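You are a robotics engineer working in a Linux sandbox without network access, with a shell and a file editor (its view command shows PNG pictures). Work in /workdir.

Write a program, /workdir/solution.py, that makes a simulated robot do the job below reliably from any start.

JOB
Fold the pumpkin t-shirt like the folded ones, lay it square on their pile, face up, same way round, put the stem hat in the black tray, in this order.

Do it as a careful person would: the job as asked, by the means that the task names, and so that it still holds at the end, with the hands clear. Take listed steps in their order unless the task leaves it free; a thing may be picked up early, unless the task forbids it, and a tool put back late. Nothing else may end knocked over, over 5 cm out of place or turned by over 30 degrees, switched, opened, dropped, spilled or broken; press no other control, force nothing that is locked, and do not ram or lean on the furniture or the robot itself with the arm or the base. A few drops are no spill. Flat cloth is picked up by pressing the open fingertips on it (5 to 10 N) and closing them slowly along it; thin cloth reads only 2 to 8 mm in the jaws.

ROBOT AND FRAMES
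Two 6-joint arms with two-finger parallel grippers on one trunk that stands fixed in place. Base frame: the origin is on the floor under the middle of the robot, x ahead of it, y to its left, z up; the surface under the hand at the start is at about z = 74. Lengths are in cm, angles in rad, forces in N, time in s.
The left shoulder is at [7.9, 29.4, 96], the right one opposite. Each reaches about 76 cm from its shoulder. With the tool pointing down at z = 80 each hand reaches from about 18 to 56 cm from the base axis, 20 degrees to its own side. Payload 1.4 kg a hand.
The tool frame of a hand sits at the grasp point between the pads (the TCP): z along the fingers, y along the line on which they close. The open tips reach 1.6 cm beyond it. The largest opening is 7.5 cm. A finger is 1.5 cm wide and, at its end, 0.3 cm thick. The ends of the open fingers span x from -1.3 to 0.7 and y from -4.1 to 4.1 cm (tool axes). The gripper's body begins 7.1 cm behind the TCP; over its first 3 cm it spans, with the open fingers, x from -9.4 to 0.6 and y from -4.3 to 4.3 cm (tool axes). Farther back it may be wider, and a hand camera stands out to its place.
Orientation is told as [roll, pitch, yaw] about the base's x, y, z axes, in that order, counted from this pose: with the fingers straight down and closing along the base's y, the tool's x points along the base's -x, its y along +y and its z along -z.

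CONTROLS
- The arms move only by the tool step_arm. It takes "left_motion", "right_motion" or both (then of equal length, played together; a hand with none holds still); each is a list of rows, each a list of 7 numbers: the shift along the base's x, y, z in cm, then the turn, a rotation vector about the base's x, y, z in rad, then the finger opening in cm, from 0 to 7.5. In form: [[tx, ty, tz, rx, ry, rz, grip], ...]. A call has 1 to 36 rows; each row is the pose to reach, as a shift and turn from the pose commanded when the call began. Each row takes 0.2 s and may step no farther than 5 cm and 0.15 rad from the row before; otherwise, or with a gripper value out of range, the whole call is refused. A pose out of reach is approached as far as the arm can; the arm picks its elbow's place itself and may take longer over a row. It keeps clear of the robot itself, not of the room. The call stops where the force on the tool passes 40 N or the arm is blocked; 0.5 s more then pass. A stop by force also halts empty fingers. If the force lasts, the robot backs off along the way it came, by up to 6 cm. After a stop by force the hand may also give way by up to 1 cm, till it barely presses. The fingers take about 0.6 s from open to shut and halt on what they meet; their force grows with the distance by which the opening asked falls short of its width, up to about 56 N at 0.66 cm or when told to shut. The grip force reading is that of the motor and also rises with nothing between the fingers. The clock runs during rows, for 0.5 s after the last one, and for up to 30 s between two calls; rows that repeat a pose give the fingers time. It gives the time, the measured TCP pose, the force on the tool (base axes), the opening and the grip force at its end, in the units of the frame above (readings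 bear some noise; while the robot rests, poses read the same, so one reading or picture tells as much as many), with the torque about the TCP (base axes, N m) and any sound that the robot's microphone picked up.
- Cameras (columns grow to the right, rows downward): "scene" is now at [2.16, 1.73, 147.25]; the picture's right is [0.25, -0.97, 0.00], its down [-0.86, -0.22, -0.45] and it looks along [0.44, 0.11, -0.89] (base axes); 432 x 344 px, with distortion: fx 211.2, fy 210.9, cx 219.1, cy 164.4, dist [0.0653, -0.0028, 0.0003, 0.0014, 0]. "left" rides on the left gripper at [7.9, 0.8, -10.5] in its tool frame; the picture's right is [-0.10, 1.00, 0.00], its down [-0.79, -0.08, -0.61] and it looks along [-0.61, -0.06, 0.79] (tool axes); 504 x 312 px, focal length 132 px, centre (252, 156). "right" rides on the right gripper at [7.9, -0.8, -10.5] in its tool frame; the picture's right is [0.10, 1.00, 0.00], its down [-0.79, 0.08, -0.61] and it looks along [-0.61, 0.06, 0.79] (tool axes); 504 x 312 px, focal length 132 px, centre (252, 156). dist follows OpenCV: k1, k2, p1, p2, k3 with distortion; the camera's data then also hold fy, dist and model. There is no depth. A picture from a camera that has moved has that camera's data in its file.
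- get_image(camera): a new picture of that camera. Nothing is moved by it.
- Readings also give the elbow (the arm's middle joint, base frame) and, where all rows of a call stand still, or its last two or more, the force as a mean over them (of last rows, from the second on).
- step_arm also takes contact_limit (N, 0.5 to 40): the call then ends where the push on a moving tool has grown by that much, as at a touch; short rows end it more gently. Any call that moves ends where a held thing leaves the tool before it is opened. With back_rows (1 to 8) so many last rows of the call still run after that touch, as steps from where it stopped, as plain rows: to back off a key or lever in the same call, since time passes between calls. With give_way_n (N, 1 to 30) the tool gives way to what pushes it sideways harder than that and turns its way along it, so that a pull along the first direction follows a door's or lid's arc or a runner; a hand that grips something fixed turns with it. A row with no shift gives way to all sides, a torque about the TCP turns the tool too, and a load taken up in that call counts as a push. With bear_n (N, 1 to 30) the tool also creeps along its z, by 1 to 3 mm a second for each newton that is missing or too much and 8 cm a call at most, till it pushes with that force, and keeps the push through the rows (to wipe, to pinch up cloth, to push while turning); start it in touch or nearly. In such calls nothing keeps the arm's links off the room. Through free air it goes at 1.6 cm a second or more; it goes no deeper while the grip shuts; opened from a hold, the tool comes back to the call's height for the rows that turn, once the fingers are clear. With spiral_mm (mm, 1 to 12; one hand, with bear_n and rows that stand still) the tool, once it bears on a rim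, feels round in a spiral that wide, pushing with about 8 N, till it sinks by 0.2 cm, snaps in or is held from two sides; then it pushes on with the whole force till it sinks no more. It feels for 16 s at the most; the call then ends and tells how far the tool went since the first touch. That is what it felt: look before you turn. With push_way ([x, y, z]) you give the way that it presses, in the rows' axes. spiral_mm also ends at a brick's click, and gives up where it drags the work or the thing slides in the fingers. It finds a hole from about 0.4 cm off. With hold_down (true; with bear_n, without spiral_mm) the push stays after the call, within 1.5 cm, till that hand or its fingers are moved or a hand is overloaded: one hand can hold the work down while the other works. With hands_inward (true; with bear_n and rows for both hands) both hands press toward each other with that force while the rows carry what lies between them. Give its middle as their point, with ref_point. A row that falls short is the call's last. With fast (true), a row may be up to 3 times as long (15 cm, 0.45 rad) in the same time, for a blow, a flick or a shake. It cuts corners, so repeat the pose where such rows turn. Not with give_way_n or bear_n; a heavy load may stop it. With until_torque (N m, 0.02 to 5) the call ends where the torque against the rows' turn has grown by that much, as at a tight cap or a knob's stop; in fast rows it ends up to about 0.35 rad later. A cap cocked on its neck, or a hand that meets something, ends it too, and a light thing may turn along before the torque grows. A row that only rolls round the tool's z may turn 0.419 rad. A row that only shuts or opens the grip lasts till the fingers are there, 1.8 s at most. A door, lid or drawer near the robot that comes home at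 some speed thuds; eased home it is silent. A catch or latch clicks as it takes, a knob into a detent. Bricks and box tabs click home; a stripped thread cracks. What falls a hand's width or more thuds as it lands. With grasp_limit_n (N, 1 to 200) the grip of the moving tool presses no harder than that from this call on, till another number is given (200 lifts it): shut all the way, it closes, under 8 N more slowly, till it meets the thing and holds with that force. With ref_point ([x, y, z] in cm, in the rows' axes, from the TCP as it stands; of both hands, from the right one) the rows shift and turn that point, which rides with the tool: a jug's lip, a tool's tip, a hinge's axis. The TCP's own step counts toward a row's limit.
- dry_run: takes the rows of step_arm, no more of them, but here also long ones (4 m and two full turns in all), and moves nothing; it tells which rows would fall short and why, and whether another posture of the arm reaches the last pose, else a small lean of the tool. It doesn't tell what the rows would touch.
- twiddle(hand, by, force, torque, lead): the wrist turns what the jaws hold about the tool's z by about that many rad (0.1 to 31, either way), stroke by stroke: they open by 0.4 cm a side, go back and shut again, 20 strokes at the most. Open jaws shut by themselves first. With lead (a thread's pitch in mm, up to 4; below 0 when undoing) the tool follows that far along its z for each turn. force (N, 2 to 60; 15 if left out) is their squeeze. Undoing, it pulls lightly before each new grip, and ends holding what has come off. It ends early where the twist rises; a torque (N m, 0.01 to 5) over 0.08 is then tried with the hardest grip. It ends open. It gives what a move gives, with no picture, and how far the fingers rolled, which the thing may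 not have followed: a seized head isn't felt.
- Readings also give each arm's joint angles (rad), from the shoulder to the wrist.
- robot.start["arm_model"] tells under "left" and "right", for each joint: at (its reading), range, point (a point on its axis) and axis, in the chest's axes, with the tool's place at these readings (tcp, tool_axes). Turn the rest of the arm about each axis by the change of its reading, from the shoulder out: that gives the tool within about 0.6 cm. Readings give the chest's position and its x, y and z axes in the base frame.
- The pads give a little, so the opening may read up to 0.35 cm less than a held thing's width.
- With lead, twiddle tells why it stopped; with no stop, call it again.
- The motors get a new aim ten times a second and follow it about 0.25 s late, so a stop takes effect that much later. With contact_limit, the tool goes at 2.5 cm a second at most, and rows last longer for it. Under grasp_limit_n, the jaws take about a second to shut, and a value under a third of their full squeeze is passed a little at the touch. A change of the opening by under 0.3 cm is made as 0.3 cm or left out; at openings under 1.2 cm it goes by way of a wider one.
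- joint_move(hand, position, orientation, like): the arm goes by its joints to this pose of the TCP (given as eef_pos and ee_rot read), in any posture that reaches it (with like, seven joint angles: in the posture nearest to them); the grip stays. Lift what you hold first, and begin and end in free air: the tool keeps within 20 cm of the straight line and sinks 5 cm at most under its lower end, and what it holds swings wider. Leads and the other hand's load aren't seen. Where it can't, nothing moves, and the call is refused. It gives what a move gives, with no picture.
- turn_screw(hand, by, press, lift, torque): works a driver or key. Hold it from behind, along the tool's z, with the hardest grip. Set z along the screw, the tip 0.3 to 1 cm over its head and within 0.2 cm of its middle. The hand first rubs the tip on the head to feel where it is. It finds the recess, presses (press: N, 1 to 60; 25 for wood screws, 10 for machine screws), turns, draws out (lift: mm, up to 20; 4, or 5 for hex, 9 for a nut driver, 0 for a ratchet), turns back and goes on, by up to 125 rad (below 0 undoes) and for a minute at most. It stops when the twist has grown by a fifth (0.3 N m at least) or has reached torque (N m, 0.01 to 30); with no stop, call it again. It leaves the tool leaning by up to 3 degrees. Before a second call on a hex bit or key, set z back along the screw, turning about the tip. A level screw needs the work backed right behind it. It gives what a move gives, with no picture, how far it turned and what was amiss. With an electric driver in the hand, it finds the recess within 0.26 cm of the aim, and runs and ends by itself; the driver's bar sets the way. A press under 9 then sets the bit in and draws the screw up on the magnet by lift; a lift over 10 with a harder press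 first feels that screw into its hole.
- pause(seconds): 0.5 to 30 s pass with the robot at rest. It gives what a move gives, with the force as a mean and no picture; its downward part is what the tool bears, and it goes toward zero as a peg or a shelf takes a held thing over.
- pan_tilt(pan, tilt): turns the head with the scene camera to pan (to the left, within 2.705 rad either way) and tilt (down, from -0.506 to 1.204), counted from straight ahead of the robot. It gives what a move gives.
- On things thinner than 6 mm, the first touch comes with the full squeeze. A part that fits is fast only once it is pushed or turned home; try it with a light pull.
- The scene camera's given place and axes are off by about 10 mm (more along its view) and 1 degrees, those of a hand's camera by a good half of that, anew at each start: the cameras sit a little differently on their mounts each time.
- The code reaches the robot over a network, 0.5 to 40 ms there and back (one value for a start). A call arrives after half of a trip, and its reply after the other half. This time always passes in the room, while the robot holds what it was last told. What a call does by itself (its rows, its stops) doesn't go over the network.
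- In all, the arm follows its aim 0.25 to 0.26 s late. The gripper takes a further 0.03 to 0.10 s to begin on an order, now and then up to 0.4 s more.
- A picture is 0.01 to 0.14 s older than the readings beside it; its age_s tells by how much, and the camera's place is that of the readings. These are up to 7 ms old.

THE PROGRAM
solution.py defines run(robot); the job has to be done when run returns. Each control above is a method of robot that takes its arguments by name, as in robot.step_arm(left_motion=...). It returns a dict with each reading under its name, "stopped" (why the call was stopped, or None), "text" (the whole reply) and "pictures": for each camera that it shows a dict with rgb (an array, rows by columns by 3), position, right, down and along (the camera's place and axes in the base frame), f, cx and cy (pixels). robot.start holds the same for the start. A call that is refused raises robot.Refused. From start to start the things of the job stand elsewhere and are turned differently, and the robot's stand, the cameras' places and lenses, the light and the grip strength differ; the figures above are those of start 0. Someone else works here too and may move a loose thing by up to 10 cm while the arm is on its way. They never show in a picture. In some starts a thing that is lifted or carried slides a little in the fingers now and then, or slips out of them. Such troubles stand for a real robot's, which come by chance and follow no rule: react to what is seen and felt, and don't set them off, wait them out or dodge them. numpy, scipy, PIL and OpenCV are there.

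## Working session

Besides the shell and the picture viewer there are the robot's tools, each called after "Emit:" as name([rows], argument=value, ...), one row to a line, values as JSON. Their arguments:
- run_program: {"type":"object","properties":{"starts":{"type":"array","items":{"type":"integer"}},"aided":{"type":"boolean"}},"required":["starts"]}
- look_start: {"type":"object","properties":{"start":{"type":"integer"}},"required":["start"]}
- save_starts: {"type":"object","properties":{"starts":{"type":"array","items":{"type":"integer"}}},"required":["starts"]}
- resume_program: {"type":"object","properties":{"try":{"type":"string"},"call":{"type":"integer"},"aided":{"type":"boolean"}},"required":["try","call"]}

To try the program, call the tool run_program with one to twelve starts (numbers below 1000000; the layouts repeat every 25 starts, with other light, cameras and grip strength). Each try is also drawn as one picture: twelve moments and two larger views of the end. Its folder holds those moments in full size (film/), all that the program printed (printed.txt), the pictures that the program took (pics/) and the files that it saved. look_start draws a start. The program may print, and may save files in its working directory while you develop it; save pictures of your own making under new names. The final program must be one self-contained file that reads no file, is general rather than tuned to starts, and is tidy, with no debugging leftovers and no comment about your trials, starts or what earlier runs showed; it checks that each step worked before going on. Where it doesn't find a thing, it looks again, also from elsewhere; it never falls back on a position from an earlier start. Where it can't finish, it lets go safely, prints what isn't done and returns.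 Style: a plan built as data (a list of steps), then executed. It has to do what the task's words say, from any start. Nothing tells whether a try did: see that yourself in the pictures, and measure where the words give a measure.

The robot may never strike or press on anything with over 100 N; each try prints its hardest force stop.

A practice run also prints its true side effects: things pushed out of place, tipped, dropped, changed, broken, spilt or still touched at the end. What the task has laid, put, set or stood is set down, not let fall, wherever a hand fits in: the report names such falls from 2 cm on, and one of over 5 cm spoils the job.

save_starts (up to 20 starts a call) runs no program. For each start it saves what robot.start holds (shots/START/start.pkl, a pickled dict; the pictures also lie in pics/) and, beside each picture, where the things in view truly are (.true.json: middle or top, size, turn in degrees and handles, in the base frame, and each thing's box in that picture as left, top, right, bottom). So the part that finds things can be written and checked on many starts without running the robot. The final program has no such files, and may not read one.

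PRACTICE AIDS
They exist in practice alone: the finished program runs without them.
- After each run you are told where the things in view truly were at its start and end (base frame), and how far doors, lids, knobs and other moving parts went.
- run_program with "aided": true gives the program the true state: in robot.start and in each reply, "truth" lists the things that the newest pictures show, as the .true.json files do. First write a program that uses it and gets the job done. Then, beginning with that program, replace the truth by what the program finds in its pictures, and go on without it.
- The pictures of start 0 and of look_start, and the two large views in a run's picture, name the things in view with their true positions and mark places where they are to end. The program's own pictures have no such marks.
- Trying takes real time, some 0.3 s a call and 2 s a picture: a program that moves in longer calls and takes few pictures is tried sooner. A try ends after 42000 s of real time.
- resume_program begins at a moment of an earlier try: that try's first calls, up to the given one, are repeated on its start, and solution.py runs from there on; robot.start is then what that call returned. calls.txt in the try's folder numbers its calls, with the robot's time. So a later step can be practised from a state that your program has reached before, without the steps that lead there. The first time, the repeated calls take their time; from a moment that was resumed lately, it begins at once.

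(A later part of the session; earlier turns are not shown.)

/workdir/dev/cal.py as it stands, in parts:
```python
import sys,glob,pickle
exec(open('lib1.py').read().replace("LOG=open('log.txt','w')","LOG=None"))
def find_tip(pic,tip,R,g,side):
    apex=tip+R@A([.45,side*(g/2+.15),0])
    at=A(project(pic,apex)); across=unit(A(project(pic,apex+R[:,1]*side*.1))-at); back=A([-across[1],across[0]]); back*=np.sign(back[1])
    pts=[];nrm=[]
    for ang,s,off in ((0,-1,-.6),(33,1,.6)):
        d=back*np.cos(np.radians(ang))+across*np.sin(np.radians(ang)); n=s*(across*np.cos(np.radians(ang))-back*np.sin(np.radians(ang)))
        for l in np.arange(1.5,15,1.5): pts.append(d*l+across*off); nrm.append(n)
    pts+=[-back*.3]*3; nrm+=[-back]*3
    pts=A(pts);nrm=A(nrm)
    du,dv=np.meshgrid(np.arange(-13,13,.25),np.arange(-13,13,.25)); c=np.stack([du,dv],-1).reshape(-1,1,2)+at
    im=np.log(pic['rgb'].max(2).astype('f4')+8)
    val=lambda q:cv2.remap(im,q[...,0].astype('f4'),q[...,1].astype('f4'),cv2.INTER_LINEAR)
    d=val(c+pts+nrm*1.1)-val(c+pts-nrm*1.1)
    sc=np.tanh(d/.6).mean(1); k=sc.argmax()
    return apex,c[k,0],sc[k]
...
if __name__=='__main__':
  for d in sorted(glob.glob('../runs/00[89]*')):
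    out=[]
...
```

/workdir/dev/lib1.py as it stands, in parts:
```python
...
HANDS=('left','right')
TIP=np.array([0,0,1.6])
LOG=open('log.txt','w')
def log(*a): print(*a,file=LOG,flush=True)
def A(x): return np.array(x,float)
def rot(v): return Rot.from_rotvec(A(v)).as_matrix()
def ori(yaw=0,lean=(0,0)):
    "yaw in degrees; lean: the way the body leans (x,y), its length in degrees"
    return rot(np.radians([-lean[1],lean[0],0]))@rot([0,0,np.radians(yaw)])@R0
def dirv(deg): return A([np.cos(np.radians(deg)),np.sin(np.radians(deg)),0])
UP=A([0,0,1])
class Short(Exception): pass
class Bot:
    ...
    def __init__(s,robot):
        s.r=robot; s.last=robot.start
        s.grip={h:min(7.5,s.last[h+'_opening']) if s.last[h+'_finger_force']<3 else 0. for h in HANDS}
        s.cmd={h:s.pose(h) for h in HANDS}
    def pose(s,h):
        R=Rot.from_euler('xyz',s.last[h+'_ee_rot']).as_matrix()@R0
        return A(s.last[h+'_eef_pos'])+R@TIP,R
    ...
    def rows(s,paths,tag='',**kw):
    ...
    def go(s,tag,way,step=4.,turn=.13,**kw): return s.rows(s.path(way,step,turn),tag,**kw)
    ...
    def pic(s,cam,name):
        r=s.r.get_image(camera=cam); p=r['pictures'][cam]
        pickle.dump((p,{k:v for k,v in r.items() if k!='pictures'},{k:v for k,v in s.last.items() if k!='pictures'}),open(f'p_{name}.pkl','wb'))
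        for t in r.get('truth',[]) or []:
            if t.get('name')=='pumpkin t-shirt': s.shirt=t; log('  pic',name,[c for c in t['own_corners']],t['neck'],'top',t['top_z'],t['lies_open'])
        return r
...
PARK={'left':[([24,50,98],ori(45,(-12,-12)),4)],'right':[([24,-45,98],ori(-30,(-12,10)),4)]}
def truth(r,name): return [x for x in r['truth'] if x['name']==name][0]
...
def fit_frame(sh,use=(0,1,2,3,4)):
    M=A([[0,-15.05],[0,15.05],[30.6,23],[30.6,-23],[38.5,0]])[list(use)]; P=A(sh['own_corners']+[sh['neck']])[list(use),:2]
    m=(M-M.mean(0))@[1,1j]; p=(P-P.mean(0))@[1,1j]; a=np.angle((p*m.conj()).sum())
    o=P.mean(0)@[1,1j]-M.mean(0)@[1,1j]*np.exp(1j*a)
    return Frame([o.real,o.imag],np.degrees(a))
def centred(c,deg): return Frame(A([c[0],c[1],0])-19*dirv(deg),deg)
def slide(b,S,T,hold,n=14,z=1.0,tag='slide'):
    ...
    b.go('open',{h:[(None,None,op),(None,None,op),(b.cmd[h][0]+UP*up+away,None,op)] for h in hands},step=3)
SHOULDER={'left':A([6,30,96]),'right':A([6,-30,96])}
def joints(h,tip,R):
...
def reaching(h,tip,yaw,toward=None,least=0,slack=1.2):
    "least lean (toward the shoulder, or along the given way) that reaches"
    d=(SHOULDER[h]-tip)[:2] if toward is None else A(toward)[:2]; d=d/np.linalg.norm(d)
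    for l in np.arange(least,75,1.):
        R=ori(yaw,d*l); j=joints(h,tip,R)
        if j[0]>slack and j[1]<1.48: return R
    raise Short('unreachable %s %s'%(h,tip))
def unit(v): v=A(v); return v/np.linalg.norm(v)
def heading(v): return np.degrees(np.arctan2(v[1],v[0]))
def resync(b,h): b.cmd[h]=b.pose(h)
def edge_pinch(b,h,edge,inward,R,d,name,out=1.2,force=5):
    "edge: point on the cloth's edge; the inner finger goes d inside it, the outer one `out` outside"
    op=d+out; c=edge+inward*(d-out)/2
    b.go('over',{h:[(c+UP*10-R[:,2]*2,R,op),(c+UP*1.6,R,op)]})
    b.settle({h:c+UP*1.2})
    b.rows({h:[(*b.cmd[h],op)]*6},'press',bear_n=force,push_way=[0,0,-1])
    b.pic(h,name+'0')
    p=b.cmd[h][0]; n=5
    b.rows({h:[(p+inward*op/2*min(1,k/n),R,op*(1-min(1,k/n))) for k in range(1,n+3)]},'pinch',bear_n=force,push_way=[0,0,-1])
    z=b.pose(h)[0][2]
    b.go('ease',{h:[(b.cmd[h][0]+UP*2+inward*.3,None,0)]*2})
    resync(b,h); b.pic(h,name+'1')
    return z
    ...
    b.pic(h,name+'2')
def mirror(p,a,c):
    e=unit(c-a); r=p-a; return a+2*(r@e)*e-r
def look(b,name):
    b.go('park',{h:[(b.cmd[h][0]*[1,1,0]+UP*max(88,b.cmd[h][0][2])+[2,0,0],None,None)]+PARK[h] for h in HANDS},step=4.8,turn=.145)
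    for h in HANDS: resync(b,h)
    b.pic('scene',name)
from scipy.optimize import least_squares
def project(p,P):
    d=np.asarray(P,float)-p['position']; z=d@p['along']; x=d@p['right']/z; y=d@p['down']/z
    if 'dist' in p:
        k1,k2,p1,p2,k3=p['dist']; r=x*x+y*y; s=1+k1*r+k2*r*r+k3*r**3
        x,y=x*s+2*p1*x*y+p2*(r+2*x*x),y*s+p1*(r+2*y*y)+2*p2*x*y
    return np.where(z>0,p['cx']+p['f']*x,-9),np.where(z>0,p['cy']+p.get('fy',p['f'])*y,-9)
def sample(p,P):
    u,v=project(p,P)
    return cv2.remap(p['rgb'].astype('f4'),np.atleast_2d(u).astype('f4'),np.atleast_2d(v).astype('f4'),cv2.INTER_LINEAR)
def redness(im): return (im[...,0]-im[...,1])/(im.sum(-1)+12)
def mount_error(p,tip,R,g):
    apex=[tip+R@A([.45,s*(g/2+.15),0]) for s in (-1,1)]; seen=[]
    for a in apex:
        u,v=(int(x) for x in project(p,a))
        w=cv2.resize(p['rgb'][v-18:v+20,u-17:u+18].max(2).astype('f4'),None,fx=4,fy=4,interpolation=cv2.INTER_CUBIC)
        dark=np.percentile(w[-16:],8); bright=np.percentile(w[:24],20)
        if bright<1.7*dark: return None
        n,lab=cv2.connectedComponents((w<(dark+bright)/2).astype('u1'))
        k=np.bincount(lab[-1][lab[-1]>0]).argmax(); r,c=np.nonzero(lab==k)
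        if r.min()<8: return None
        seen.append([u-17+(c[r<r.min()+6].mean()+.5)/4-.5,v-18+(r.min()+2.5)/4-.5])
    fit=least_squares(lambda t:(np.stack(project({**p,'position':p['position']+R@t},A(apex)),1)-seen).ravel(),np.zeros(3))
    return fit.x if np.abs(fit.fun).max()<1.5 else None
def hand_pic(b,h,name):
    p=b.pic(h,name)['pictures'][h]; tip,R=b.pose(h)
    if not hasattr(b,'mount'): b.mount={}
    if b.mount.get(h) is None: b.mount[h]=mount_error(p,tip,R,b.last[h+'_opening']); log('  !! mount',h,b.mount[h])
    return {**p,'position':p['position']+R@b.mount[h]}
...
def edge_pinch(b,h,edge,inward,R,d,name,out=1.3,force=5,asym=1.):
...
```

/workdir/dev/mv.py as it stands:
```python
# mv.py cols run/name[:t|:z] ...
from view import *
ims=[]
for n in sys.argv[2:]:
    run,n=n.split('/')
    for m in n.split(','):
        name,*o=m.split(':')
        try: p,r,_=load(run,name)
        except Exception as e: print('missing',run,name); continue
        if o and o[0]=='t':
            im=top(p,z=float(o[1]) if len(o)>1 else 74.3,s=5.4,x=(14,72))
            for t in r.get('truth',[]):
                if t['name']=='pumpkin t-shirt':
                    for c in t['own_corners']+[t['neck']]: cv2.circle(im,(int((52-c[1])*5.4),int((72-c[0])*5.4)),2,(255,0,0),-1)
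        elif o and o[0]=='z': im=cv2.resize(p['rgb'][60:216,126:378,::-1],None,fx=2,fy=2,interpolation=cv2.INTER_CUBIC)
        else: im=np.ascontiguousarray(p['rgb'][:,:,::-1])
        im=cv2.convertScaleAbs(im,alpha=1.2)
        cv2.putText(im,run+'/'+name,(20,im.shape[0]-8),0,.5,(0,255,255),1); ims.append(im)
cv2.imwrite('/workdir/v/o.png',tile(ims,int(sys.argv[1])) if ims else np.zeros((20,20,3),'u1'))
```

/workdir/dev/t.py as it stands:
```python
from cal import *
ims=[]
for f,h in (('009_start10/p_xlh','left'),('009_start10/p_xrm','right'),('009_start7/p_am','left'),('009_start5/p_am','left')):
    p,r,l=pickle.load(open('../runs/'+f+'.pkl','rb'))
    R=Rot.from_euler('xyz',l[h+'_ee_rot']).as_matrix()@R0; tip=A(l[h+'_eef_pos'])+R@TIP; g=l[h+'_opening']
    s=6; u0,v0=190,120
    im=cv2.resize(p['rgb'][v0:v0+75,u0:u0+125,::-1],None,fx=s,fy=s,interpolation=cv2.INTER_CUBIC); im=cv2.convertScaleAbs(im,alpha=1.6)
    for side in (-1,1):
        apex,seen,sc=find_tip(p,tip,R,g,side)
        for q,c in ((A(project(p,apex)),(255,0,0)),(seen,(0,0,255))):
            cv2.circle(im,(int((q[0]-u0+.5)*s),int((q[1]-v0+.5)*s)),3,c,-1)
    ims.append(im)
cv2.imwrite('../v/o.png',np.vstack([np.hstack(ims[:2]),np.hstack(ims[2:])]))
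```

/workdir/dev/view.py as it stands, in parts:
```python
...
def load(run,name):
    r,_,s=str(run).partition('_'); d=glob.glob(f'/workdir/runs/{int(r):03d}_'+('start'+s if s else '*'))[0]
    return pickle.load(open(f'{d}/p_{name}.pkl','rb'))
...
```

View /workdir/v/o.png

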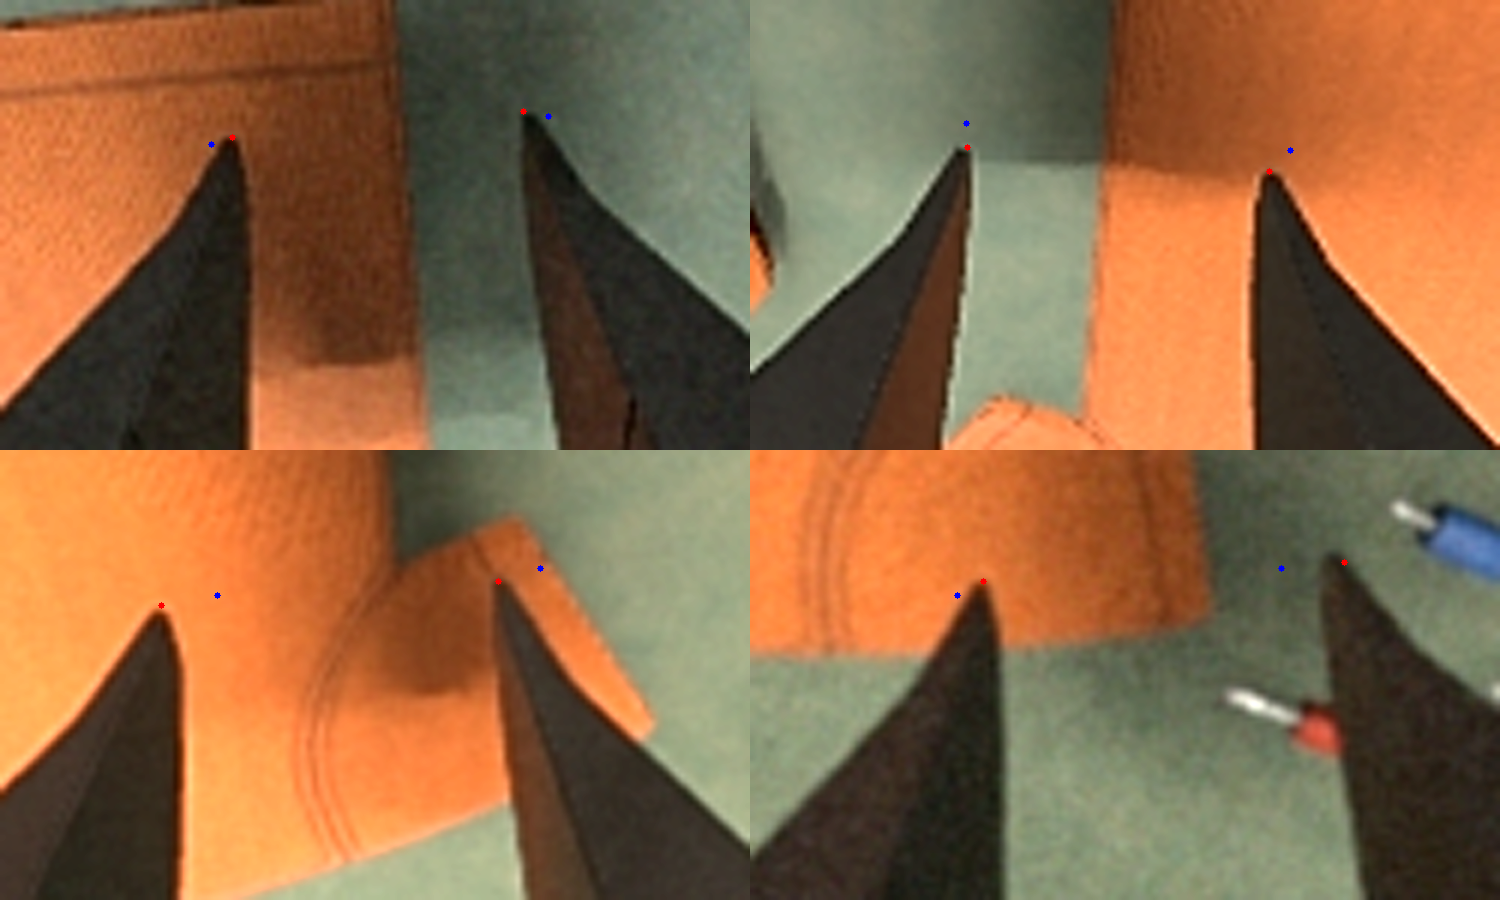

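```bash
cd /workdir/dev; python3 - <<'E'
s=open('cal.py').read()
a=s.index("    pts=[];nrm=[]"); b=s.index("    du,dv=")
s=s[:a]+'''    O=A([[-.3,32],[-1.3,20],[-1.5,9],[-.9,1.5],[0,0],[1.2,.9],[10.6,14.5],[22,27]])@A([across,back])
    pts=[];nrm=[]
    for p,q in zip(O,O[1:]):
        n=unit([q[1]-p[1],p[0]-q[0]]); n*=np.sign(n@(p-back*14-across*4))
        k=int(np.linalg.norm(q-p)/2.5)+1
        pts+=[p+(q-p)*(i+.5)/k for i in range(k)]; nrm+=[n]*k
    pts=A(pts);nrm=A(nrm)
'''+s[b:]
s=s.replace("np.arange(-13,13,.25),np.arange(-13,13,.25)","np.arange(-16,16,.33),np.arange(-16,16,.33)").replace("nrm*1.1","nrm*1.3").replace("np.tanh(d/.6)","np.tanh(d/.9)")
open('cal.py','w').write(s)
E
python3 cal.py
```

```text
/008_start1 l[-0.79  0.4  -0.63] 0.53 1.4 | l[-0.76  0.38 -0.46] 0.63 0.8 | l[-0.77  0.35 -0.76] 0.43 1.9 | l[-0.77  0.42 -0.71] 0.48 1.3
/008_start6 l[-0.65  0.02  0.83] 0.32 5.7 | l[-0.21  0.51 -0.85] 0.62 1.5 | l[-0.09  0.48 -1.18] 0.44 2.3 | l[-0.28  0.49 -0.81] 0.35 1.8
/009_start0 l[-0.63  0.15  2.17] 0.46 7.5
/009_start1 l[-0.76  0.37 -0.61] 0.52 1.4 | l[-0.74  0.41 -0.57] 0.62 1.1 | l[-0.86  0.4  -0.69] 0.53 1.6
009_start10 l[ 0.96  0.13 -1.85] 0.65 0.7 | l[ 0.91  0.11 -1.74] 0.77 0.5 | r[0.33 0.44 1.08] 0.48 4.9 | r[ 0.91  0.06 -0.63] 0.74 0.5
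/009_start2 l[-0.14  0.21 -0.7 ] 0.57 0.8 | l[-0.17  0.21 -0.72] 0.59 0.8 | l[-0.08  0.16 -0.76] 0.35 0.6
/009_start3 l[-0.76  0.22 -0.16] 0.61 0.8 | l[-0.73  0.19 -0.14] 0.65 0.8 | r[-0.49 -0.02  0.33] 0.62 0.6 | r[-0.49 -0.02  0.37] 0.77 0.1
/009_start5 l[-0.67 -0.67  0.53] 0.56 0.1
/009_start6 l[ 0.29  0.34 -0.32] 0.36 5.9
/009_start7 l[-0.22  0.79  0.75] 0.64 2.6
/009_start8 l[0.06 0.12 1.42] 0.27 7.4
/009_start9 l[-0.26  0.37 -0.31] 0.46 0.9 | l[-0.32  0.36 -0.15] 0.70 1.2 | l[-0.32  0.22 -0.16] 0.44 1.0
```

```bash
cd /workdir/dev; sed -i "s#for f,h in .*#for f,h in (('009_start0/p_am','left'),('009_start10/p_xrm','right'),('008_start6/p_am','left'),('009_start6/p_xlm','left')):#" t.py; sed -i 's/s=6; u0,v0=190,120/s=4; u0,v0=190,120/' t.py; python3 t.py
```

```text
(no output)
```

View /workdir/v/o.png

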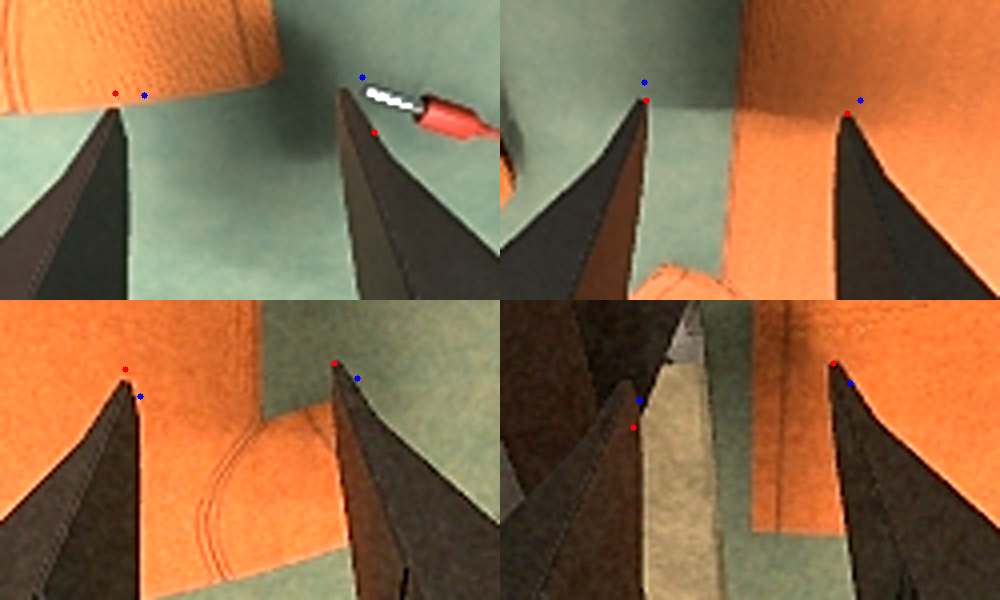

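```bash
cd /workdir/dev; python3 - <<'E'
s=open('lib1.py').read()
def cut(s,a,b):
    i=s.index(a); j=s.index(b,i+5); return s[:i]+s[j:]
s=cut(s,'def edge_pinch(b,h,edge,inward,R,d,name,out=1.2','def mirror')
s=cut(s,'def look(b,name):\n    b.go','from scipy.optimize')
s=cut(s,'def centred','SHOULDER=')
s=cut(s,'def hand_pic','def look')
s=s.replace("np.abs(fit.fun).max()<1.5","np.abs(fit.fun).max()<4")
s+='''
HALF=[(0,15.05),(22.7,15),(22.3,18.8),(30.6,23),(35,16),(39.7,5.1),(38.5,0)]
OUTLINE=HALF+[(u,-v) for u,v in HALF[-2::-1]]
CENTRES=[[39.7,18.5],[41.1,25.0],[38.0,15.1],[43.6,9.3],[40.0,9.7],[38.0,20.1],[42.7,19.8],[39.7,23.5],[44.3,14.6],[37.7,25.2],[47.3,14.7],[40.7,10.6]]
def layout(robot): return int(np.argmin(np.linalg.norm(A(CENTRES)-truth(robot.start,'pumpkin t-shirt')['centre'][:2],axis=1)))
def outline(S): return A([S(u,v) for u,v in OUTLINE])
def calibrate(b,S):
    way={}
    for h,s in (('left',1),('right',-1)):
        p=S(11,s*9,7); way[h]=[(p,reaching(h,p,0,slack=3),5.5)]
    b.go('cal',way,step=4.8); b.mount={}
    for h in HANDS:
        t=mount_error(b.pic(h,'cal'+h[0])['pictures'][h],*b.pose(h),b.last[h+'_opening']); log('  !! mount',h,t)
        b.mount[h]=np.zeros(3) if t is None else t
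def hand_pic(b,h,name):
    p=b.pic(h,name)['pictures'][h]; tip,R=b.pose(h); g=b.last[h+'_opening']/2
    p={**p,'position':p['position']+R@b.mount[h]}; rgb=p['rgb'].copy()
    for s in (-1,1):
        P=A([[x,s*(g+y),.15] for x in (-1.4,.8) for y in (-.25,.6)]+[[x,s*(g+y),-7] for x in (-2.5,2.5) for y in (-.3,4.5)])@R.T+tip
        cv2.fillConvexPoly(rgb,cv2.convexHull(np.stack(project(p,P),1).astype('i4')),(0,0,0))
    return {**p,'rgb':rgb}
def match(p,poly,at,z=74.4,size=4.,search=3.5):
    "shift of the outline, near the point `at`, that fits the picture best"
    k=.1; n=int(size/k); m=n+int(search/k); g=np.arange(-n,n+1)*k
    im=sample(p,np.stack([*np.meshgrid(at[0]+g,at[1]+g),np.full((len(g),)*2,z)],-1))
    w=np.clip((redness(im)-.11)/.1,-1,1)*(im.max(-1)>25)
    T=np.zeros((2*m+1,)*2,'u1'); cv2.fillPoly(T,[np.round(((poly[:,:2]-at[:2])/k+m)*16).astype('i4')],255,cv2.LINE_AA,4)
    sc=cv2.matchTemplate(T.astype('f4')/127.5-1,w.astype('f4'),cv2.TM_CCORR)/np.abs(w).sum()
    d=(m-n-np.indices(sc.shape))*k; i=np.unravel_index((sc-.002*(d**2).sum(0)).argmax(),sc.shape)
    return A([d[1][i],d[0][i],0]),sc[i]
class Grip:
    def __init__(s,edge,inward,R,d,poly,z=74.4): s.edge=A(edge); s.inward=inward; s.R=R; s.d=d; s.poly=poly; s.z=z; s.shift=np.zeros(3)
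    def centre(s,up): c=s.edge+s.shift+s.inward*(s.d-1.4)/2; c[2]=s.z+up; return c
def pinch(b,G,name,force=5,asym=1.):
    b.go('over',{h:[(g.centre(7)-g.R[:,2]*1.5,g.R,5.5),(g.centre(3),g.R,5.5)] for h,g in G.items()})
    op={}
    for k in range(4):
        good=k>0; way={}
        for h,g in G.items():
            if g.poly is not None:
                s,q=match(hand_pic(b,h,name+h[0]+'h'),g.poly+g.shift,g.edge+g.shift,g.z); g.shift=g.shift+s
            else: q=0
            tip=b.pose(h)[0]; err=g.centre(1.)-tip; e=err@g.inward; side=np.linalg.norm((err-e*g.inward)[:2])
            op[h]=g.d+1.4+2*e
            log('  !! aim',h,g.shift.round(2),round(q,2),'e',round(e,2),'side',round(side,2),'z',round(err[2],2))
            good=good and -.3<e<.7 and side<.6 and err[2]>-1
            way[h]=[(b.cmd[h][0]+err,g.R,5.5)]*2
        if good or k==3: break
        b.go('align',way)
    op={h:float(np.clip(o,2.5,7)) for h,o in op.items()}
    b.rows({h:[(*b.cmd[h],op[h])]*7 for h in G},'press',bear_n=force,push_way=[0,0,-1])
    for h in G: b.pic(h,name+h[0]+'0')
    n=5
    b.rows({h:[(b.cmd[h][0]+g.inward*(asym*op[h]/2+.15)*min(1,k/n),g.R,op[h]*(1-min(1,k/n))) for k in range(1,n+2)] for h,g in G.items()},'pinch',bear_n=force,push_way=[0,0,-1])
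    for h,g in G.items(): g.at=b.pose(h)[0]
    b.go('ease',{h:[(b.cmd[h][0]+UP*2.5+g.inward*.3,None,0)]*2 for h,g in G.items()})
    for h in G: resync(b,h); b.pic(h,name+h[0]+'1')
    return {h:b.last[h+'_opening']>.09 for h in G}
def grab(b,G,name,**kw):
    todo=G
    for k in range(3):
        ok=pinch(b,todo,name,**kw); todo={h:g for h,g in todo.items() if not ok[h]}
        if not todo: return
        for g in todo.values(): g.d+=.4
    raise Short('no grip')
def arc(b,ends,name,n=12,pics=True):
    "ends: hand -> (end, R, height)"
    way={}
    for h,(end,R1,height) in ends.items():
        p0,Ra=b.cmd[h]; rv=Rot.from_matrix(R1@Ra.T).as_rotvec(); way[h]=[]
        for t in np.linspace(0,np.pi,n+1)[1:]:
            way[h].append((p0+(end-p0)*(1-np.cos(t))/2+UP*height*np.sin(t),rot(rv*t/np.pi)@Ra,0))
    b.go('arc1',{h:w[:n//2] for h,w in way.items()},step=2.5)
    if pics: b.pic(list(ends)[0],name+'m')
    b.go('arc2',{h:w[n//2:]+w[-1:] for h,w in way.items()},step=2.5)
    for h in ends: b.pic(h,name+h[0]+'2')
def release(b,ways,name):
    W={}
    for h,d in ways.items():
        p,R=b.cmd[h]
        W[h]=[(p+d*.3,None,1.5),(p+d*.8,None,2.5),(p+d*2+UP*.5,None,2.5),(p+d*2+UP*2-R[:,2]*4,None,2.5)]
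    b.go('open',W,step=1.5)
    for h in ways: b.pic(h,name+h[0]+'3')
WAIT={'left':(A([36,42,88]),ori(20,(-10,5))),'right':(A([30,-22,88]),ori(45,(0,-20)))}
def aside(b,h):
    p,R=b.cmd[h]
    if np.linalg.norm(p-PARK[h][0][0])<3: return
    b.go('aside',{h:[(WAIT[h][0],WAIT[h][1],3)]},step=4.8,turn=.145)
def look(b,name):
    aside(b,'right'); aside(b,'left')
    b.go('park',PARK,step=4.8,turn=.145)
    b.pic('scene',name)
'''
s=cut(s,'def look(b,name):\n    way={}','HALF=')
open('lib2.py','w').write(s)
E
cat > e8.py <<'E'
def F(b,*use): return fit_frame(b.shirt,use or (0,1,2,3,4))
def pull_out(b,S,x=25):
    d=x-S.o[0]; p=S(32.5,0,1.5); R=reaching('left',p+S.u*d,S.deg,toward=-S.u,slack=2.5)
    b.go('over',{'left':[(p+UP*5,R,7.4),(p,R,7.4)]})
    b.rows({'left':[(*b.cmd['left'],7.4)]*6},'press',bear_n=3,push_way=[0,0,-1])
    b.go('slide',{'left':[(b.cmd['left'][0]+S.u*d,R,7.4)]},step=1,bear_n=3,push_way=[0,0,-1])
    b.go('up',{'left':[(b.cmd['left'][0]+UP*3,R,7.4),(b.cmd['left'][0]+UP*5-R[:,2]*4,R,7.4)]}); resync(b,'left')
def tip_grip(S,s,h):
    edge=S(30.1,s*22.7); yaw=S.deg
    if s<0 and h=='left' and edge[1]<2: yaw-=27; edge=S(29.8,s*22.6)
    return Grip(edge,-s*dirv(yaw+90),reaching(h,edge,yaw,toward=-dirv(yaw),slack=2),2.2,outline(S))
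def tip_end(S,s,h,g,give=1.5):
    at=g.at-g.shift; end=mirror(at,S(0,s*9),S(38,s*9))+s*S.v*give; end[2]=g.at[2]+2.3
    yaw=2*S.deg-heading(-s*g.inward)+90
    return end+g.shift,reaching(h,end+g.shift,yaw,slack=2.5),9.
def side_grip(S,s):
    c=S(0,s*15.05); u=max(1.5,20-c[0]); edge=S(u,s*15.05)
    return Grip(edge,-s*S.v,ori(S.deg,S.u[:2]*np.clip((26.5-edge[0])*4.5,0,33)),2.3,outline(S))
def hem_end(S,s,g,R,du=0,give=1.):
    at=g.at-g.shift; end=mirror(at,S(0,s*9),S(38,s*9))+s*S.v*give+S.u*du; end[2]=g.at[2]+1.8
    return end+g.shift,R,3.
def two(b,S,s,name,yaw1=90):
    aside(b,'right')
    far=tip_grip(S,s,'left')
    if s<0: near=side_grip(S,s); R1=ori(S.deg,(10,-15))
    else: near=Grip(S(0,13.7),S.u,ori(S.deg+90,-S.v[:2]*40),2.3,outline(S)); R1=ori(yaw1,(5,-35))
    b.go('far',{'left':[(far.centre(7)-far.R[:,2]*1.5,far.R,5.5)]},step=4.8)
    b.go('near',{'right':[(near.centre(5)-S.v*8+[1,0,0],near.R,5.5),(near.centre(3),near.R,5.5)]},step=4.8)
    grab(b,{'left':far,'right':near},name)
    arc(b,{'left':tip_end(S,s,'left',far),'right':hem_end(S,s,near,R1)},name)
    release(b,{'left':-s*S.v,'right':-s*S.v},name)
def tip(b,S,s,h,name):
    g=tip_grip(S,s,h); grab(b,{h:g},name); arc(b,{h:tip_end(S,s,h,g)},name); release(b,{h:-s*S.v},name)
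def corner(b,S,s,h,name,du):
    g=side_grip(S,s); grab(b,{h:g},name); arc(b,{h:hem_end(S,s,g,g.R,du)},name,pics=False); release(b,{h:-s*S.v},name)
def main(b,robot):
    robot.pan_tilt(pan=0.15,tilt=1.05)
    b.shirt=truth(robot.start,'pumpkin t-shirt'); S=F(b); L=layout(robot)
    calibrate(b,S)
    if L in (4,5):
        aside(b,'right'); pull_out(b,S); look(b,'P'); S=F(b)
    if L in (4,10):
        two(b,S,1,'a',20 if L==4 else 90); look(b,'A')
        two(b,F(b,0,3,4),-1,'b'); look(b,'B')
    if L in (5,8):
        two(b,S,-1,'a'); look(b,'A')
        two(b,F(b,1,2,4),1,'b',20); look(b,'B')
    if L==0:
        aside(b,'right'); tip(b,S,1,'left','a'); look(b,'A'); tip(b,F(b,0,3,4),-1,'left','b'); look(b,'B')
    if L in (1,6):
        du=0 if L==1 else 2.5
        aside(b,'right'); corner(b,S,1,'left','a',du); look(b,'A'); tip(b,F(b,2,4),1,'left','b'); look(b,'B')
def run(robot):
    b=Bot(robot)
    try: main(b,robot)
    except Short as e: print('short',e)
E
cat > fake.py <<'E'
# offline smoke test: an ideal robot that returns saved pictures
import sys,pickle,glob,json,os,numpy as np,runpy
from scipy.spatial.transform import Rotation as Rot
class Fake:
    class Refused(Exception): pass
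    def __init__(s,n):
        s.start=pickle.load(open(f'/workdir/shots/{n}/start.pkl','rb')); s.start['truth']=json.load(open(glob.glob(f'/workdir/shots/{n}/pics/*scene.true.json')[0]))['things']
        s.s=dict(s.start); s.s['stopped']=None; s.s['text']=''
    def step_arm(s,**kw):
        s.s=dict(s.s); n=None
        for h in ('left','right'):
            m=kw.get(h+'_motion')
            if m is None: continue
            m=np.array(m); assert len(m)<=36 and n in (None,len(m)); n=len(m)
            full=np.vstack([np.zeros(7),m]); st=np.linalg.norm(np.diff(full[:,:3],axis=0),axis=1).max(); r=Rot.from_rotvec(full[:,3:6]); tr=(r[1:]*r[:-1].inv()).magnitude().max()
            assert st<=5 and tr<=.15 and m[:,6].min()>=0 and m[:,6].max()<=7.5,(st,tr)
            s.s[h+'_eef_pos']=list(np.array(s.s[h+'_eef_pos'])+m[-1,:3]); s.s[h+'_ee_rot']=list((Rot.from_rotvec(m[-1,3:6])*Rot.from_euler('xyz',s.s[h+'_ee_rot'])).as_euler('xyz'))
            s.s[h+'_opening']=max(.25,m[-1,6])
            if 'bear_n' in kw: s.s[h+'_eef_pos'][2]=75.8
        s.s['time_s']+=.2*n+.5; return s.s
    def get_image(s,camera): return s.s
    def pan_tilt(s,**k): return s.s
    def pause(s,**k): return s.s
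    def dry_run(s,**k): return {'text':'all rows reachable'}
os.makedirs('/tmp/f',exist_ok=True); os.chdir('/tmp/f')
for n in sys.argv[1:]:
    g=runpy.run_path('/workdir/solution.py'); G=g['run'].__globals__
    G['match']=lambda *a,**k:(np.zeros(3),1.); G['mount_error']=lambda *a:np.zeros(3)
    r=Fake(n); g['run'](r); print(n,'t',round(r.s['time_s']))
E
cat lib2.py e8.py > ../solution.py; python3 fake.py 0 1 4 5 6 8 10
cat > t.py <<'E'
exec(open('lib2.py').read().replace("LOG=open('log.txt','w')","LOG=None"))
class B: pass
for f,u,v in (('009_start10/p_xlh',2.2,15),('009_start10/p_xrh',2.2,-15),('009_start3/p_xlh',2.2,15),('008_start6/p_eh',27,21),('008_start6/p_fh',27,-21)):
    p,r,l=pickle.load(open('../runs/'+f+'.pkl','rb')); h='right' if 'xr' in f else 'left'
    b=Bot.__new__(Bot); b.last=l; b.pic=lambda h,n:{'pictures':{h:p}}; t=mount_error(p,*b.pose(h),l[h+'_opening']); b.mount={h:np.zeros(3) if t is None else t}
    S=fit_frame(truth(r,'pumpkin t-shirt')); print(f,t,match(hand_pic(b,h,''),outline(S),S(u,v)))
E
python3 t.py
```

```text
0 t 43
1 t 40
4 t 68
5 t 70
6 t 40
8 t 55
10 t 55
009_start10/p_xlh [ 0.86882931  0.07406426 -1.46184474] (array([-0.2,  0. ,  0. ]), np.float32(0.99585044))
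009_start10/p_xrh None (array([0.4, 0.4, 0. ]), np.float32(0.9955585))
009_start3/p_xlh [-0.81410986  0.17095709  0.39654291] (array([ 0. , -0.4,  0. ]), np.float32(0.9916465))
008_start6/p_eh [ 0.82395519  0.2296295  -2.32114238] (array([-0.5,  1.2,  0. ]), np.float32(0.9925719))
008_start6/p_fh [-0.25607479  0.44528829 -0.48401035] (array([ 0. , -2.7,  0. ]), np.float32(0.94172657))
```

Emit:
run_program(starts=[0,1,4,5,6,8,10], aided=true)

```text
start 0: the program ran to its end; ended at 47 s after 44 calls; force stops 0; side effects: none; picture: runs/012_start0/film.png
truly, at the start (base frame, cm): pumpkin t-shirt middle [39.7, 18.5, 74.2], its own corners (two of the hem, then the upper outer ends) [[19.2, 3.4, 74.2], [19.2, 33.6, 74.3], [49.8, 41.5, 74.3], [49.8, -4.5, 74.3]], the middle of its top edge [57.7, 18.5, 74.2], 100% lying open; stem hat middle [62.2, -5.8, 76.3], turned 137.0 degrees; tray top [47.7, -21.5, 74.4], turned -90.0 degrees; folded pumpkin t-shirt middle [28.5, -16.6, 77.0], turned -89.0 degrees; folded pumpkin t-shirt middle [29.2, -17.2, 75.0], turned -91.0 degrees; black tray middle [47.7, -21.5, 74.9], turned -90.0 degrees; blue plug middle [40.2, 49.6, 74.7], turned 90.0 degrees; red plug middle [48.2, 49.3, 74.7], turned 90.0 degrees; yellow plug middle [44.2, 56.6, 74.7], turned 90.0 degrees
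truly, at the end (base frame, cm): pumpkin t-shirt middle [39.7, 18.1, 74.7], its own corners (two of the hem, then the upper outer ends) [[21.6, 3.7, 74.3], [19.4, 26.2, 75.0], [48.3, 13.8, 75.0], [46.6, 21.3, 76.7]], the middle of its top edge [57.8, 18.0, 74.2], 64% lying open; stem hat middle [62.2, -5.8, 76.3], turned 137.0 degrees; tray top [47.7, -21.5, 74.4], turned -90.0 degrees; blue plug middle [40.2, 49.6, 74.7], turned 90.0 degrees; yellow plug middle [44.2, 56.6, 74.7], turned 90.0 degrees; red plug middle [48.2, 49.3, 74.7], turned 90.0 degrees; black plug middle [36.2, 70.3, 74.7], turned 90.0 degrees; folded pumpkin t-shirt middle [28.5, -16.6, 77.0], turned -89.0 degrees; folded pumpkin t-shirt middle [29.2, -17.2, 75.0], turned -91.0 degrees; black tray middle [47.7, -21.5, 74.9], turned -90.0 degrees

start 1: the program ran to its end; ended at 45 s after 43 calls; force stops 0; side effects: none; picture: runs/012_start1/film.png
truly, at the start (base frame, cm): pumpkin t-shirt middle [41.1, 25.0, 74.2], its own corners (two of the hem, then the upper outer ends) [[20.3, 10.3, 74.2], [20.8, 40.4, 74.3], [51.5, 47.9, 74.3], [50.8, 1.8, 74.3]], the middle of its top edge [59.1, 24.7, 74.2], 100% lying open; stem hat middle [57.7, 2.3, 76.3], turned -64.0 degrees; tray top [47.7, -16.5, 74.4], turned -90.0 degrees; red tie bar middle [55.7, -58.8, 75.2], turned 0.0 degrees; blue eye lever middle [56.5, -63.5, 75.3], turned 0.0 degrees; blue eye lever middle [56.5, -68.5, 75.3], turned 0.0 degrees; folded pumpkin t-shirt middle [28.0, -11.1, 77.0], turned -90.0 degrees; eyeball middle [65.7, -60.8, 75.7], turned -125.0 degrees; folded pumpkin t-shirt middle [28.6, -11.7, 75.0], turned -93.0 degrees; black tray middle [47.7, -16.5, 74.9], turned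 -90.0 degrees; eyeball middle [65.7, -68.0, 75.7], turned -65.0 degrees; blue plug middle [40.2, 54.6, 74.7], turned 90.0 degrees; red plug middle [48.2, 54.3, 74.7], turned 90.0 degrees
truly, at the end (base frame, cm): pumpkin t-shirt middle [39.8, 23.2, 74.4], its own corners (two of the hem, then the upper outer ends) [[19.5, 10.7, 74.2], [20.4, 30.2, 75.3], [48.7, 20.9, 75.6], [50.3, 2.8, 74.2]], the middle of its top edge [57.5, 26.0, 74.2], 81% lying open; stem hat middle [57.7, 2.3, 76.3], turned -64.0 degrees; tray top [47.7, -16.5, 74.4], turned -90.0 degrees; blue plug middle [40.2, 54.6, 74.7], turned 90.0 degrees; yellow plug middle [44.2, 61.6, 74.7], turned 90.0 degrees; red plug middle [48.2, 54.3, 74.7], turned 90.0 degrees; black plug middle [36.2, 75.3, 74.7], turned 90.0 degrees; folded pumpkin t-shirt middle [28.0, -11.1, 77.0], turned -90.0 degrees; folded pumpkin t-shirt middle [28.6, -11.7, 75.0], turned -93.0 degrees; red tie bar middle [55.7, -58.8, 75.2], turned 0.0 degrees

start 4: the program ran to its end; ended at 51 s after 60 calls; force stops 0; side effects: cs tee is still touched; picture: runs/012_start4/film.png
truly, at the start (base frame, cm): pumpkin t-shirt middle [40.0, 9.7, 74.2], its own corners (two of the hem, then the upper outer ends) [[19.6, -5.5, 74.2], [19.4, 24.6, 74.2], [49.9, 32.8, 74.3], [50.2, -13.2, 74.3]], the middle of its top edge [58.0, 9.8, 74.2], 100% lying open; stem hat middle [55.1, -15.7, 76.3], turned -140.0 degrees; tray top [47.7, -31.5, 74.4], turned -90.0 degrees; folded pumpkin t-shirt middle [28.1, -23.9, 77.0], turned -92.0 degrees; folded pumpkin t-shirt middle [28.7, -24.6, 75.0], turned -94.0 degrees; black tray middle [47.7, -31.5, 74.9], turned -90.0 degrees; blue plug middle [40.2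, 39.6, 74.7], turned 90.0 degrees; red plug middle [48.2, 39.3, 74.7], turned 90.0 degrees; yellow plug middle [44.2, 46.6, 74.7], turned 90.0 degrees
truly, at the end (base frame, cm): pumpkin t-shirt middle [45.0, 10.8, 74.3], its own corners (two of the hem, then the upper outer ends) [[24.1, -3.4, 74.2], [25.2, 26.6, 74.2], [55.5, 30.9, 74.7], [54.2, -12.5, 74.2]], the middle of its top edge [62.9, 10.2, 74.2], 100% lying open; stem hat middle [55.1, -15.7, 76.3], turned -140.0 degrees; red plug middle [48.2, 39.3, 74.7], turned 90.0 degrees; blue plug middle [40.2, 39.6, 74.7], turned 90.0 degrees; black plug middle [36.2, 60.3, 74.7], turned 90.0 degrees; folded pumpkin t-shirt middle [28.1, -23.9, 77.0], turned -92.0 degrees
short no grip

start 5: the program ran to its end; ended at 26 s after 16 calls; force stops 0; side effects: none; picture: runs/012_start5/film.png
truly, at the start (base frame, cm): pumpkin t-shirt middle [38.0, 20.1, 74.2], its own corners (two of the hem, then the upper outer ends) [[18.2, 4.1, 74.2], [16.8, 34.2, 74.2], [46.9, 43.6, 74.3], [49.2, -2.4, 74.3]], the middle of its top edge [56.0, 21.0, 74.2], 100% lying open; stem hat middle [52.9, -11.2, 76.3], turned -96.0 degrees; tray top [47.7, -21.5, 74.4], turned -90.0 degrees; folded pumpkin t-shirt middle [27.6, -14.7, 77.0], turned -89.0 degrees; folded pumpkin t-shirt middle [28.3, -15.4, 75.0], turned -92.0 degrees; black tray middle [47.7, -21.5, 74.9], turned -90.0 degrees; red tie bar middle [55.7, -63.8, 75.2], turned 0.0 degrees; blue plug middle [40.2, 49.6, 74.7], turned 90.0 degrees
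truly, at the end (base frame, cm): pumpkin t-shirt middle [44.8, 20.4, 74.2], its own corners (two of the hem, then the upper outer ends) [[24.7, 5.0, 74.2], [24.0, 34.8, 74.2], [54.1, 43.6, 74.2], [55.3, -2.3, 74.1]], the middle of its top edge [62.8, 20.9, 74.2], 100% lying open; tray top [47.7, -21.5, 74.4], turned -90.0 degrees; folded pumpkin t-shirt middle [27.6, -14.7, 77.0], turned -89.0 degrees; folded pumpkin t-shirt middle [28.3, -15.4, 75.0], turned -92.0 degrees; black tray middle [47.7, -21.5, 74.9], turned -90.0 degrees
short over

start 6: the program ran to its end; ended at 46 s after 43 calls; force stops 0; side effects: none; picture: runs/012_start6/film.png
truly, at the start (base frame, cm): pumpkin t-shirt middle [42.7, 19.8, 74.2], its own corners (two of the hem, then the upper outer ends) [[21.7, 5.3, 74.2], [22.6, 35.4, 74.3], [53.5, 42.5, 74.3], [52.1, -3.5, 74.3]], the middle of its top edge [60.7, 19.3, 74.2], 100% lying open; stem hat middle [58.6, -9.2, 76.3], turned -106.0 degrees; tray top [52.7, -21.5, 74.4], turned -90.0 degrees; folded pumpkin t-shirt middle [33.1, -16.1, 77.0], turned -88.0 degrees; folded pumpkin t-shirt middle [33.8, -16.7, 75.0], turned -90.0 degrees; blue plug middle [45.2, 49.6, 74.7], turned 90.0 degrees; red plug middle [53.2, 49.3, 74.7], turned 90.0 degrees; black tray middle [52.7, -21.5, 74.9], turned -90.0 degrees
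truly, at the end (base frame, cm): pumpkin t-shirt middle [42.0, 18.5, 74.4], its own corners (two of the hem, then the upper outer ends) [[21.7, 6.0, 74.2], [26.6, 24.4, 74.9], [50.0, 15.6, 75.7], [52.3, -1.8, 74.2]], the middle of its top edge [60.0, 21.3, 74.2], 81% lying open; stem hat middle [58.6, -9.2, 76.3], turned -106.0 degrees; tray top [52.7, -21.5, 74.4], turned -90.0 degrees; blue plug middle [45.2, 49.6, 74.7], turned 90.0 degrees; yellow plug middle [49.2, 56.6, 74.7], turned 90.0 degrees; black plug middle [41.2, 70.3, 74.7], turned 90.0 degrees; folded pumpkin t-shirt middle [33.1, -16.1, 77.0], turned -88.0 degrees; red plug middle [53.2, 49.3, 74.7], turned 90.0 degrees; folded pumpkin t-shirt middle [33.8, -16.7, 75.0], turned -90.0 degrees; black tray middle [52.7, -21.5, 74.9], turned -90.0 degrees

start 8: the program ran to its end; ended at 10 s after 8 calls; force stops 0; side effects: none; picture: runs/012_start8/film.png
truly, at the start (base frame, cm): pumpkin t-shirt middle [44.3, 14.6, 74.2], its own corners (two of the hem, then the upper outer ends) [[24.4, -1.3, 74.2], [23.2, 28.8, 74.3], [53.5, 38.0, 74.3], [55.3, -8.0, 74.3]], the middle of its top edge [62.3, 15.3, 74.2], 100% lying open; stem hat middle [60.3, -15.6, 76.3], turned 111.0 degrees; tray top [52.7, -26.5, 74.4], turned -90.0 degrees; folded pumpkin t-shirt middle [33.4, -19.4, 77.0], turned -85.0 degrees; folded pumpkin t-shirt middle [34.1, -19.8, 75.0], turned -87.0 degrees; black tray middle [52.7, -26.5, 74.9], turned -90.0 degrees; blue plug middle [45.2, 44.6, 74.7], turned 90.0 degrees
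truly, at the end (base frame, cm): pumpkin t-shirt middle [44.3, 14.6, 74.2], its own corners (two of the hem, then the upper outer ends) [[24.4, -1.3, 74.2], [23.2, 28.8, 74.3], [53.5, 38.0, 74.3], [55.3, -8.0, 74.3]], the middle of its top edge [62.3, 15.3, 74.2], 100% lying open; stem hat middle [60.3, -15.6, 76.3], turned 111.0 degrees; tray top [52.7, -26.5, 74.4], turned -90.0 degrees; folded pumpkin t-shirt middle [33.4, -19.4, 77.0], turned -85.0 degrees; folded pumpkin t-shirt middle [34.1, -19.8, 75.0], turned -87.0 degrees; black tray middle [52.7, -26.5, 74.9], turned -90.0 degrees
short over

start 10: the program ran to its end; ended at 18 s after 24 calls; force stops 0; side effects: cs tee is still touched; picture: runs/012_start10/film.png
truly, at the start (base frame, cm): pumpkin t-shirt middle [47.3, 14.7, 74.2], its own corners (two of the hem, then the upper outer ends) [[26.2, 0.4, 74.2], [27.4, 30.5, 74.2], [58.2, 37.3, 74.3], [56.5, -8.7, 74.3]], the middle of its top edge [65.3, 14.0, 74.2], 100% lying open; stem hat middle [56.9, -14.4, 76.3], turned -6.0 degrees; tray top [52.7, -26.5, 74.4], turned -90.0 degrees; folded pumpkin t-shirt middle [32.7, -19.5, 77.0], turned -89.0 degrees; folded pumpkin t-shirt middle [33.4, -20.2, 75.0], turned -92.0 degrees; black tray middle [52.7, -26.5, 74.9], turned -90.0 degrees; blue plug middle [45.2, 44.6, 74.7], turned 90.0 degrees; red plug middle [53.2, 44.3, 74.7], turned 90.0 degrees
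truly, at the end (base frame, cm): pumpkin t-shirt middle [46.8, 16.3, 74.3], its own corners (two of the hem, then the upper outer ends) [[25.7, 2.3, 74.2], [27.8, 31.0, 74.3], [57.5, 36.1, 74.6], [56.1, -7.0, 74.2]], the middle of its top edge [64.7, 15.8, 74.2], 100% lying open; stem hat middle [56.9, -14.4, 76.3], turned -6.0 degrees; tray top [52.7, -26.5, 74.4], turned -90.0 degrees; red plug middle [53.2, 44.3, 74.7], turned 90.0 degrees; blue plug middle [45.2, 44.6, 74.7], turned 90.0 degrees; yellow plug middle [49.2, 51.6, 74.7], turned 90.0 degrees; black plug middle [41.2, 65.3, 74.7], turned 90.0 degrees
short over
```

```bash
cd /workdir/dev; python3 mv.py 3 12_4/P:t,A:t,B:t 12_5/P:t,A:t,B:t 12_8/A:t,B:t 12_10/A:t,B:t 12_0/A:t,B:t 12_1/A:t,B:t 12_6/B:t
```

```text
missing 12_4 A
missing 12_4 B
missing 12_5 A
missing 12_5 B
missing 12_8 A
missing 12_8 B
missing 12_10 A
missing 12_10 B
```

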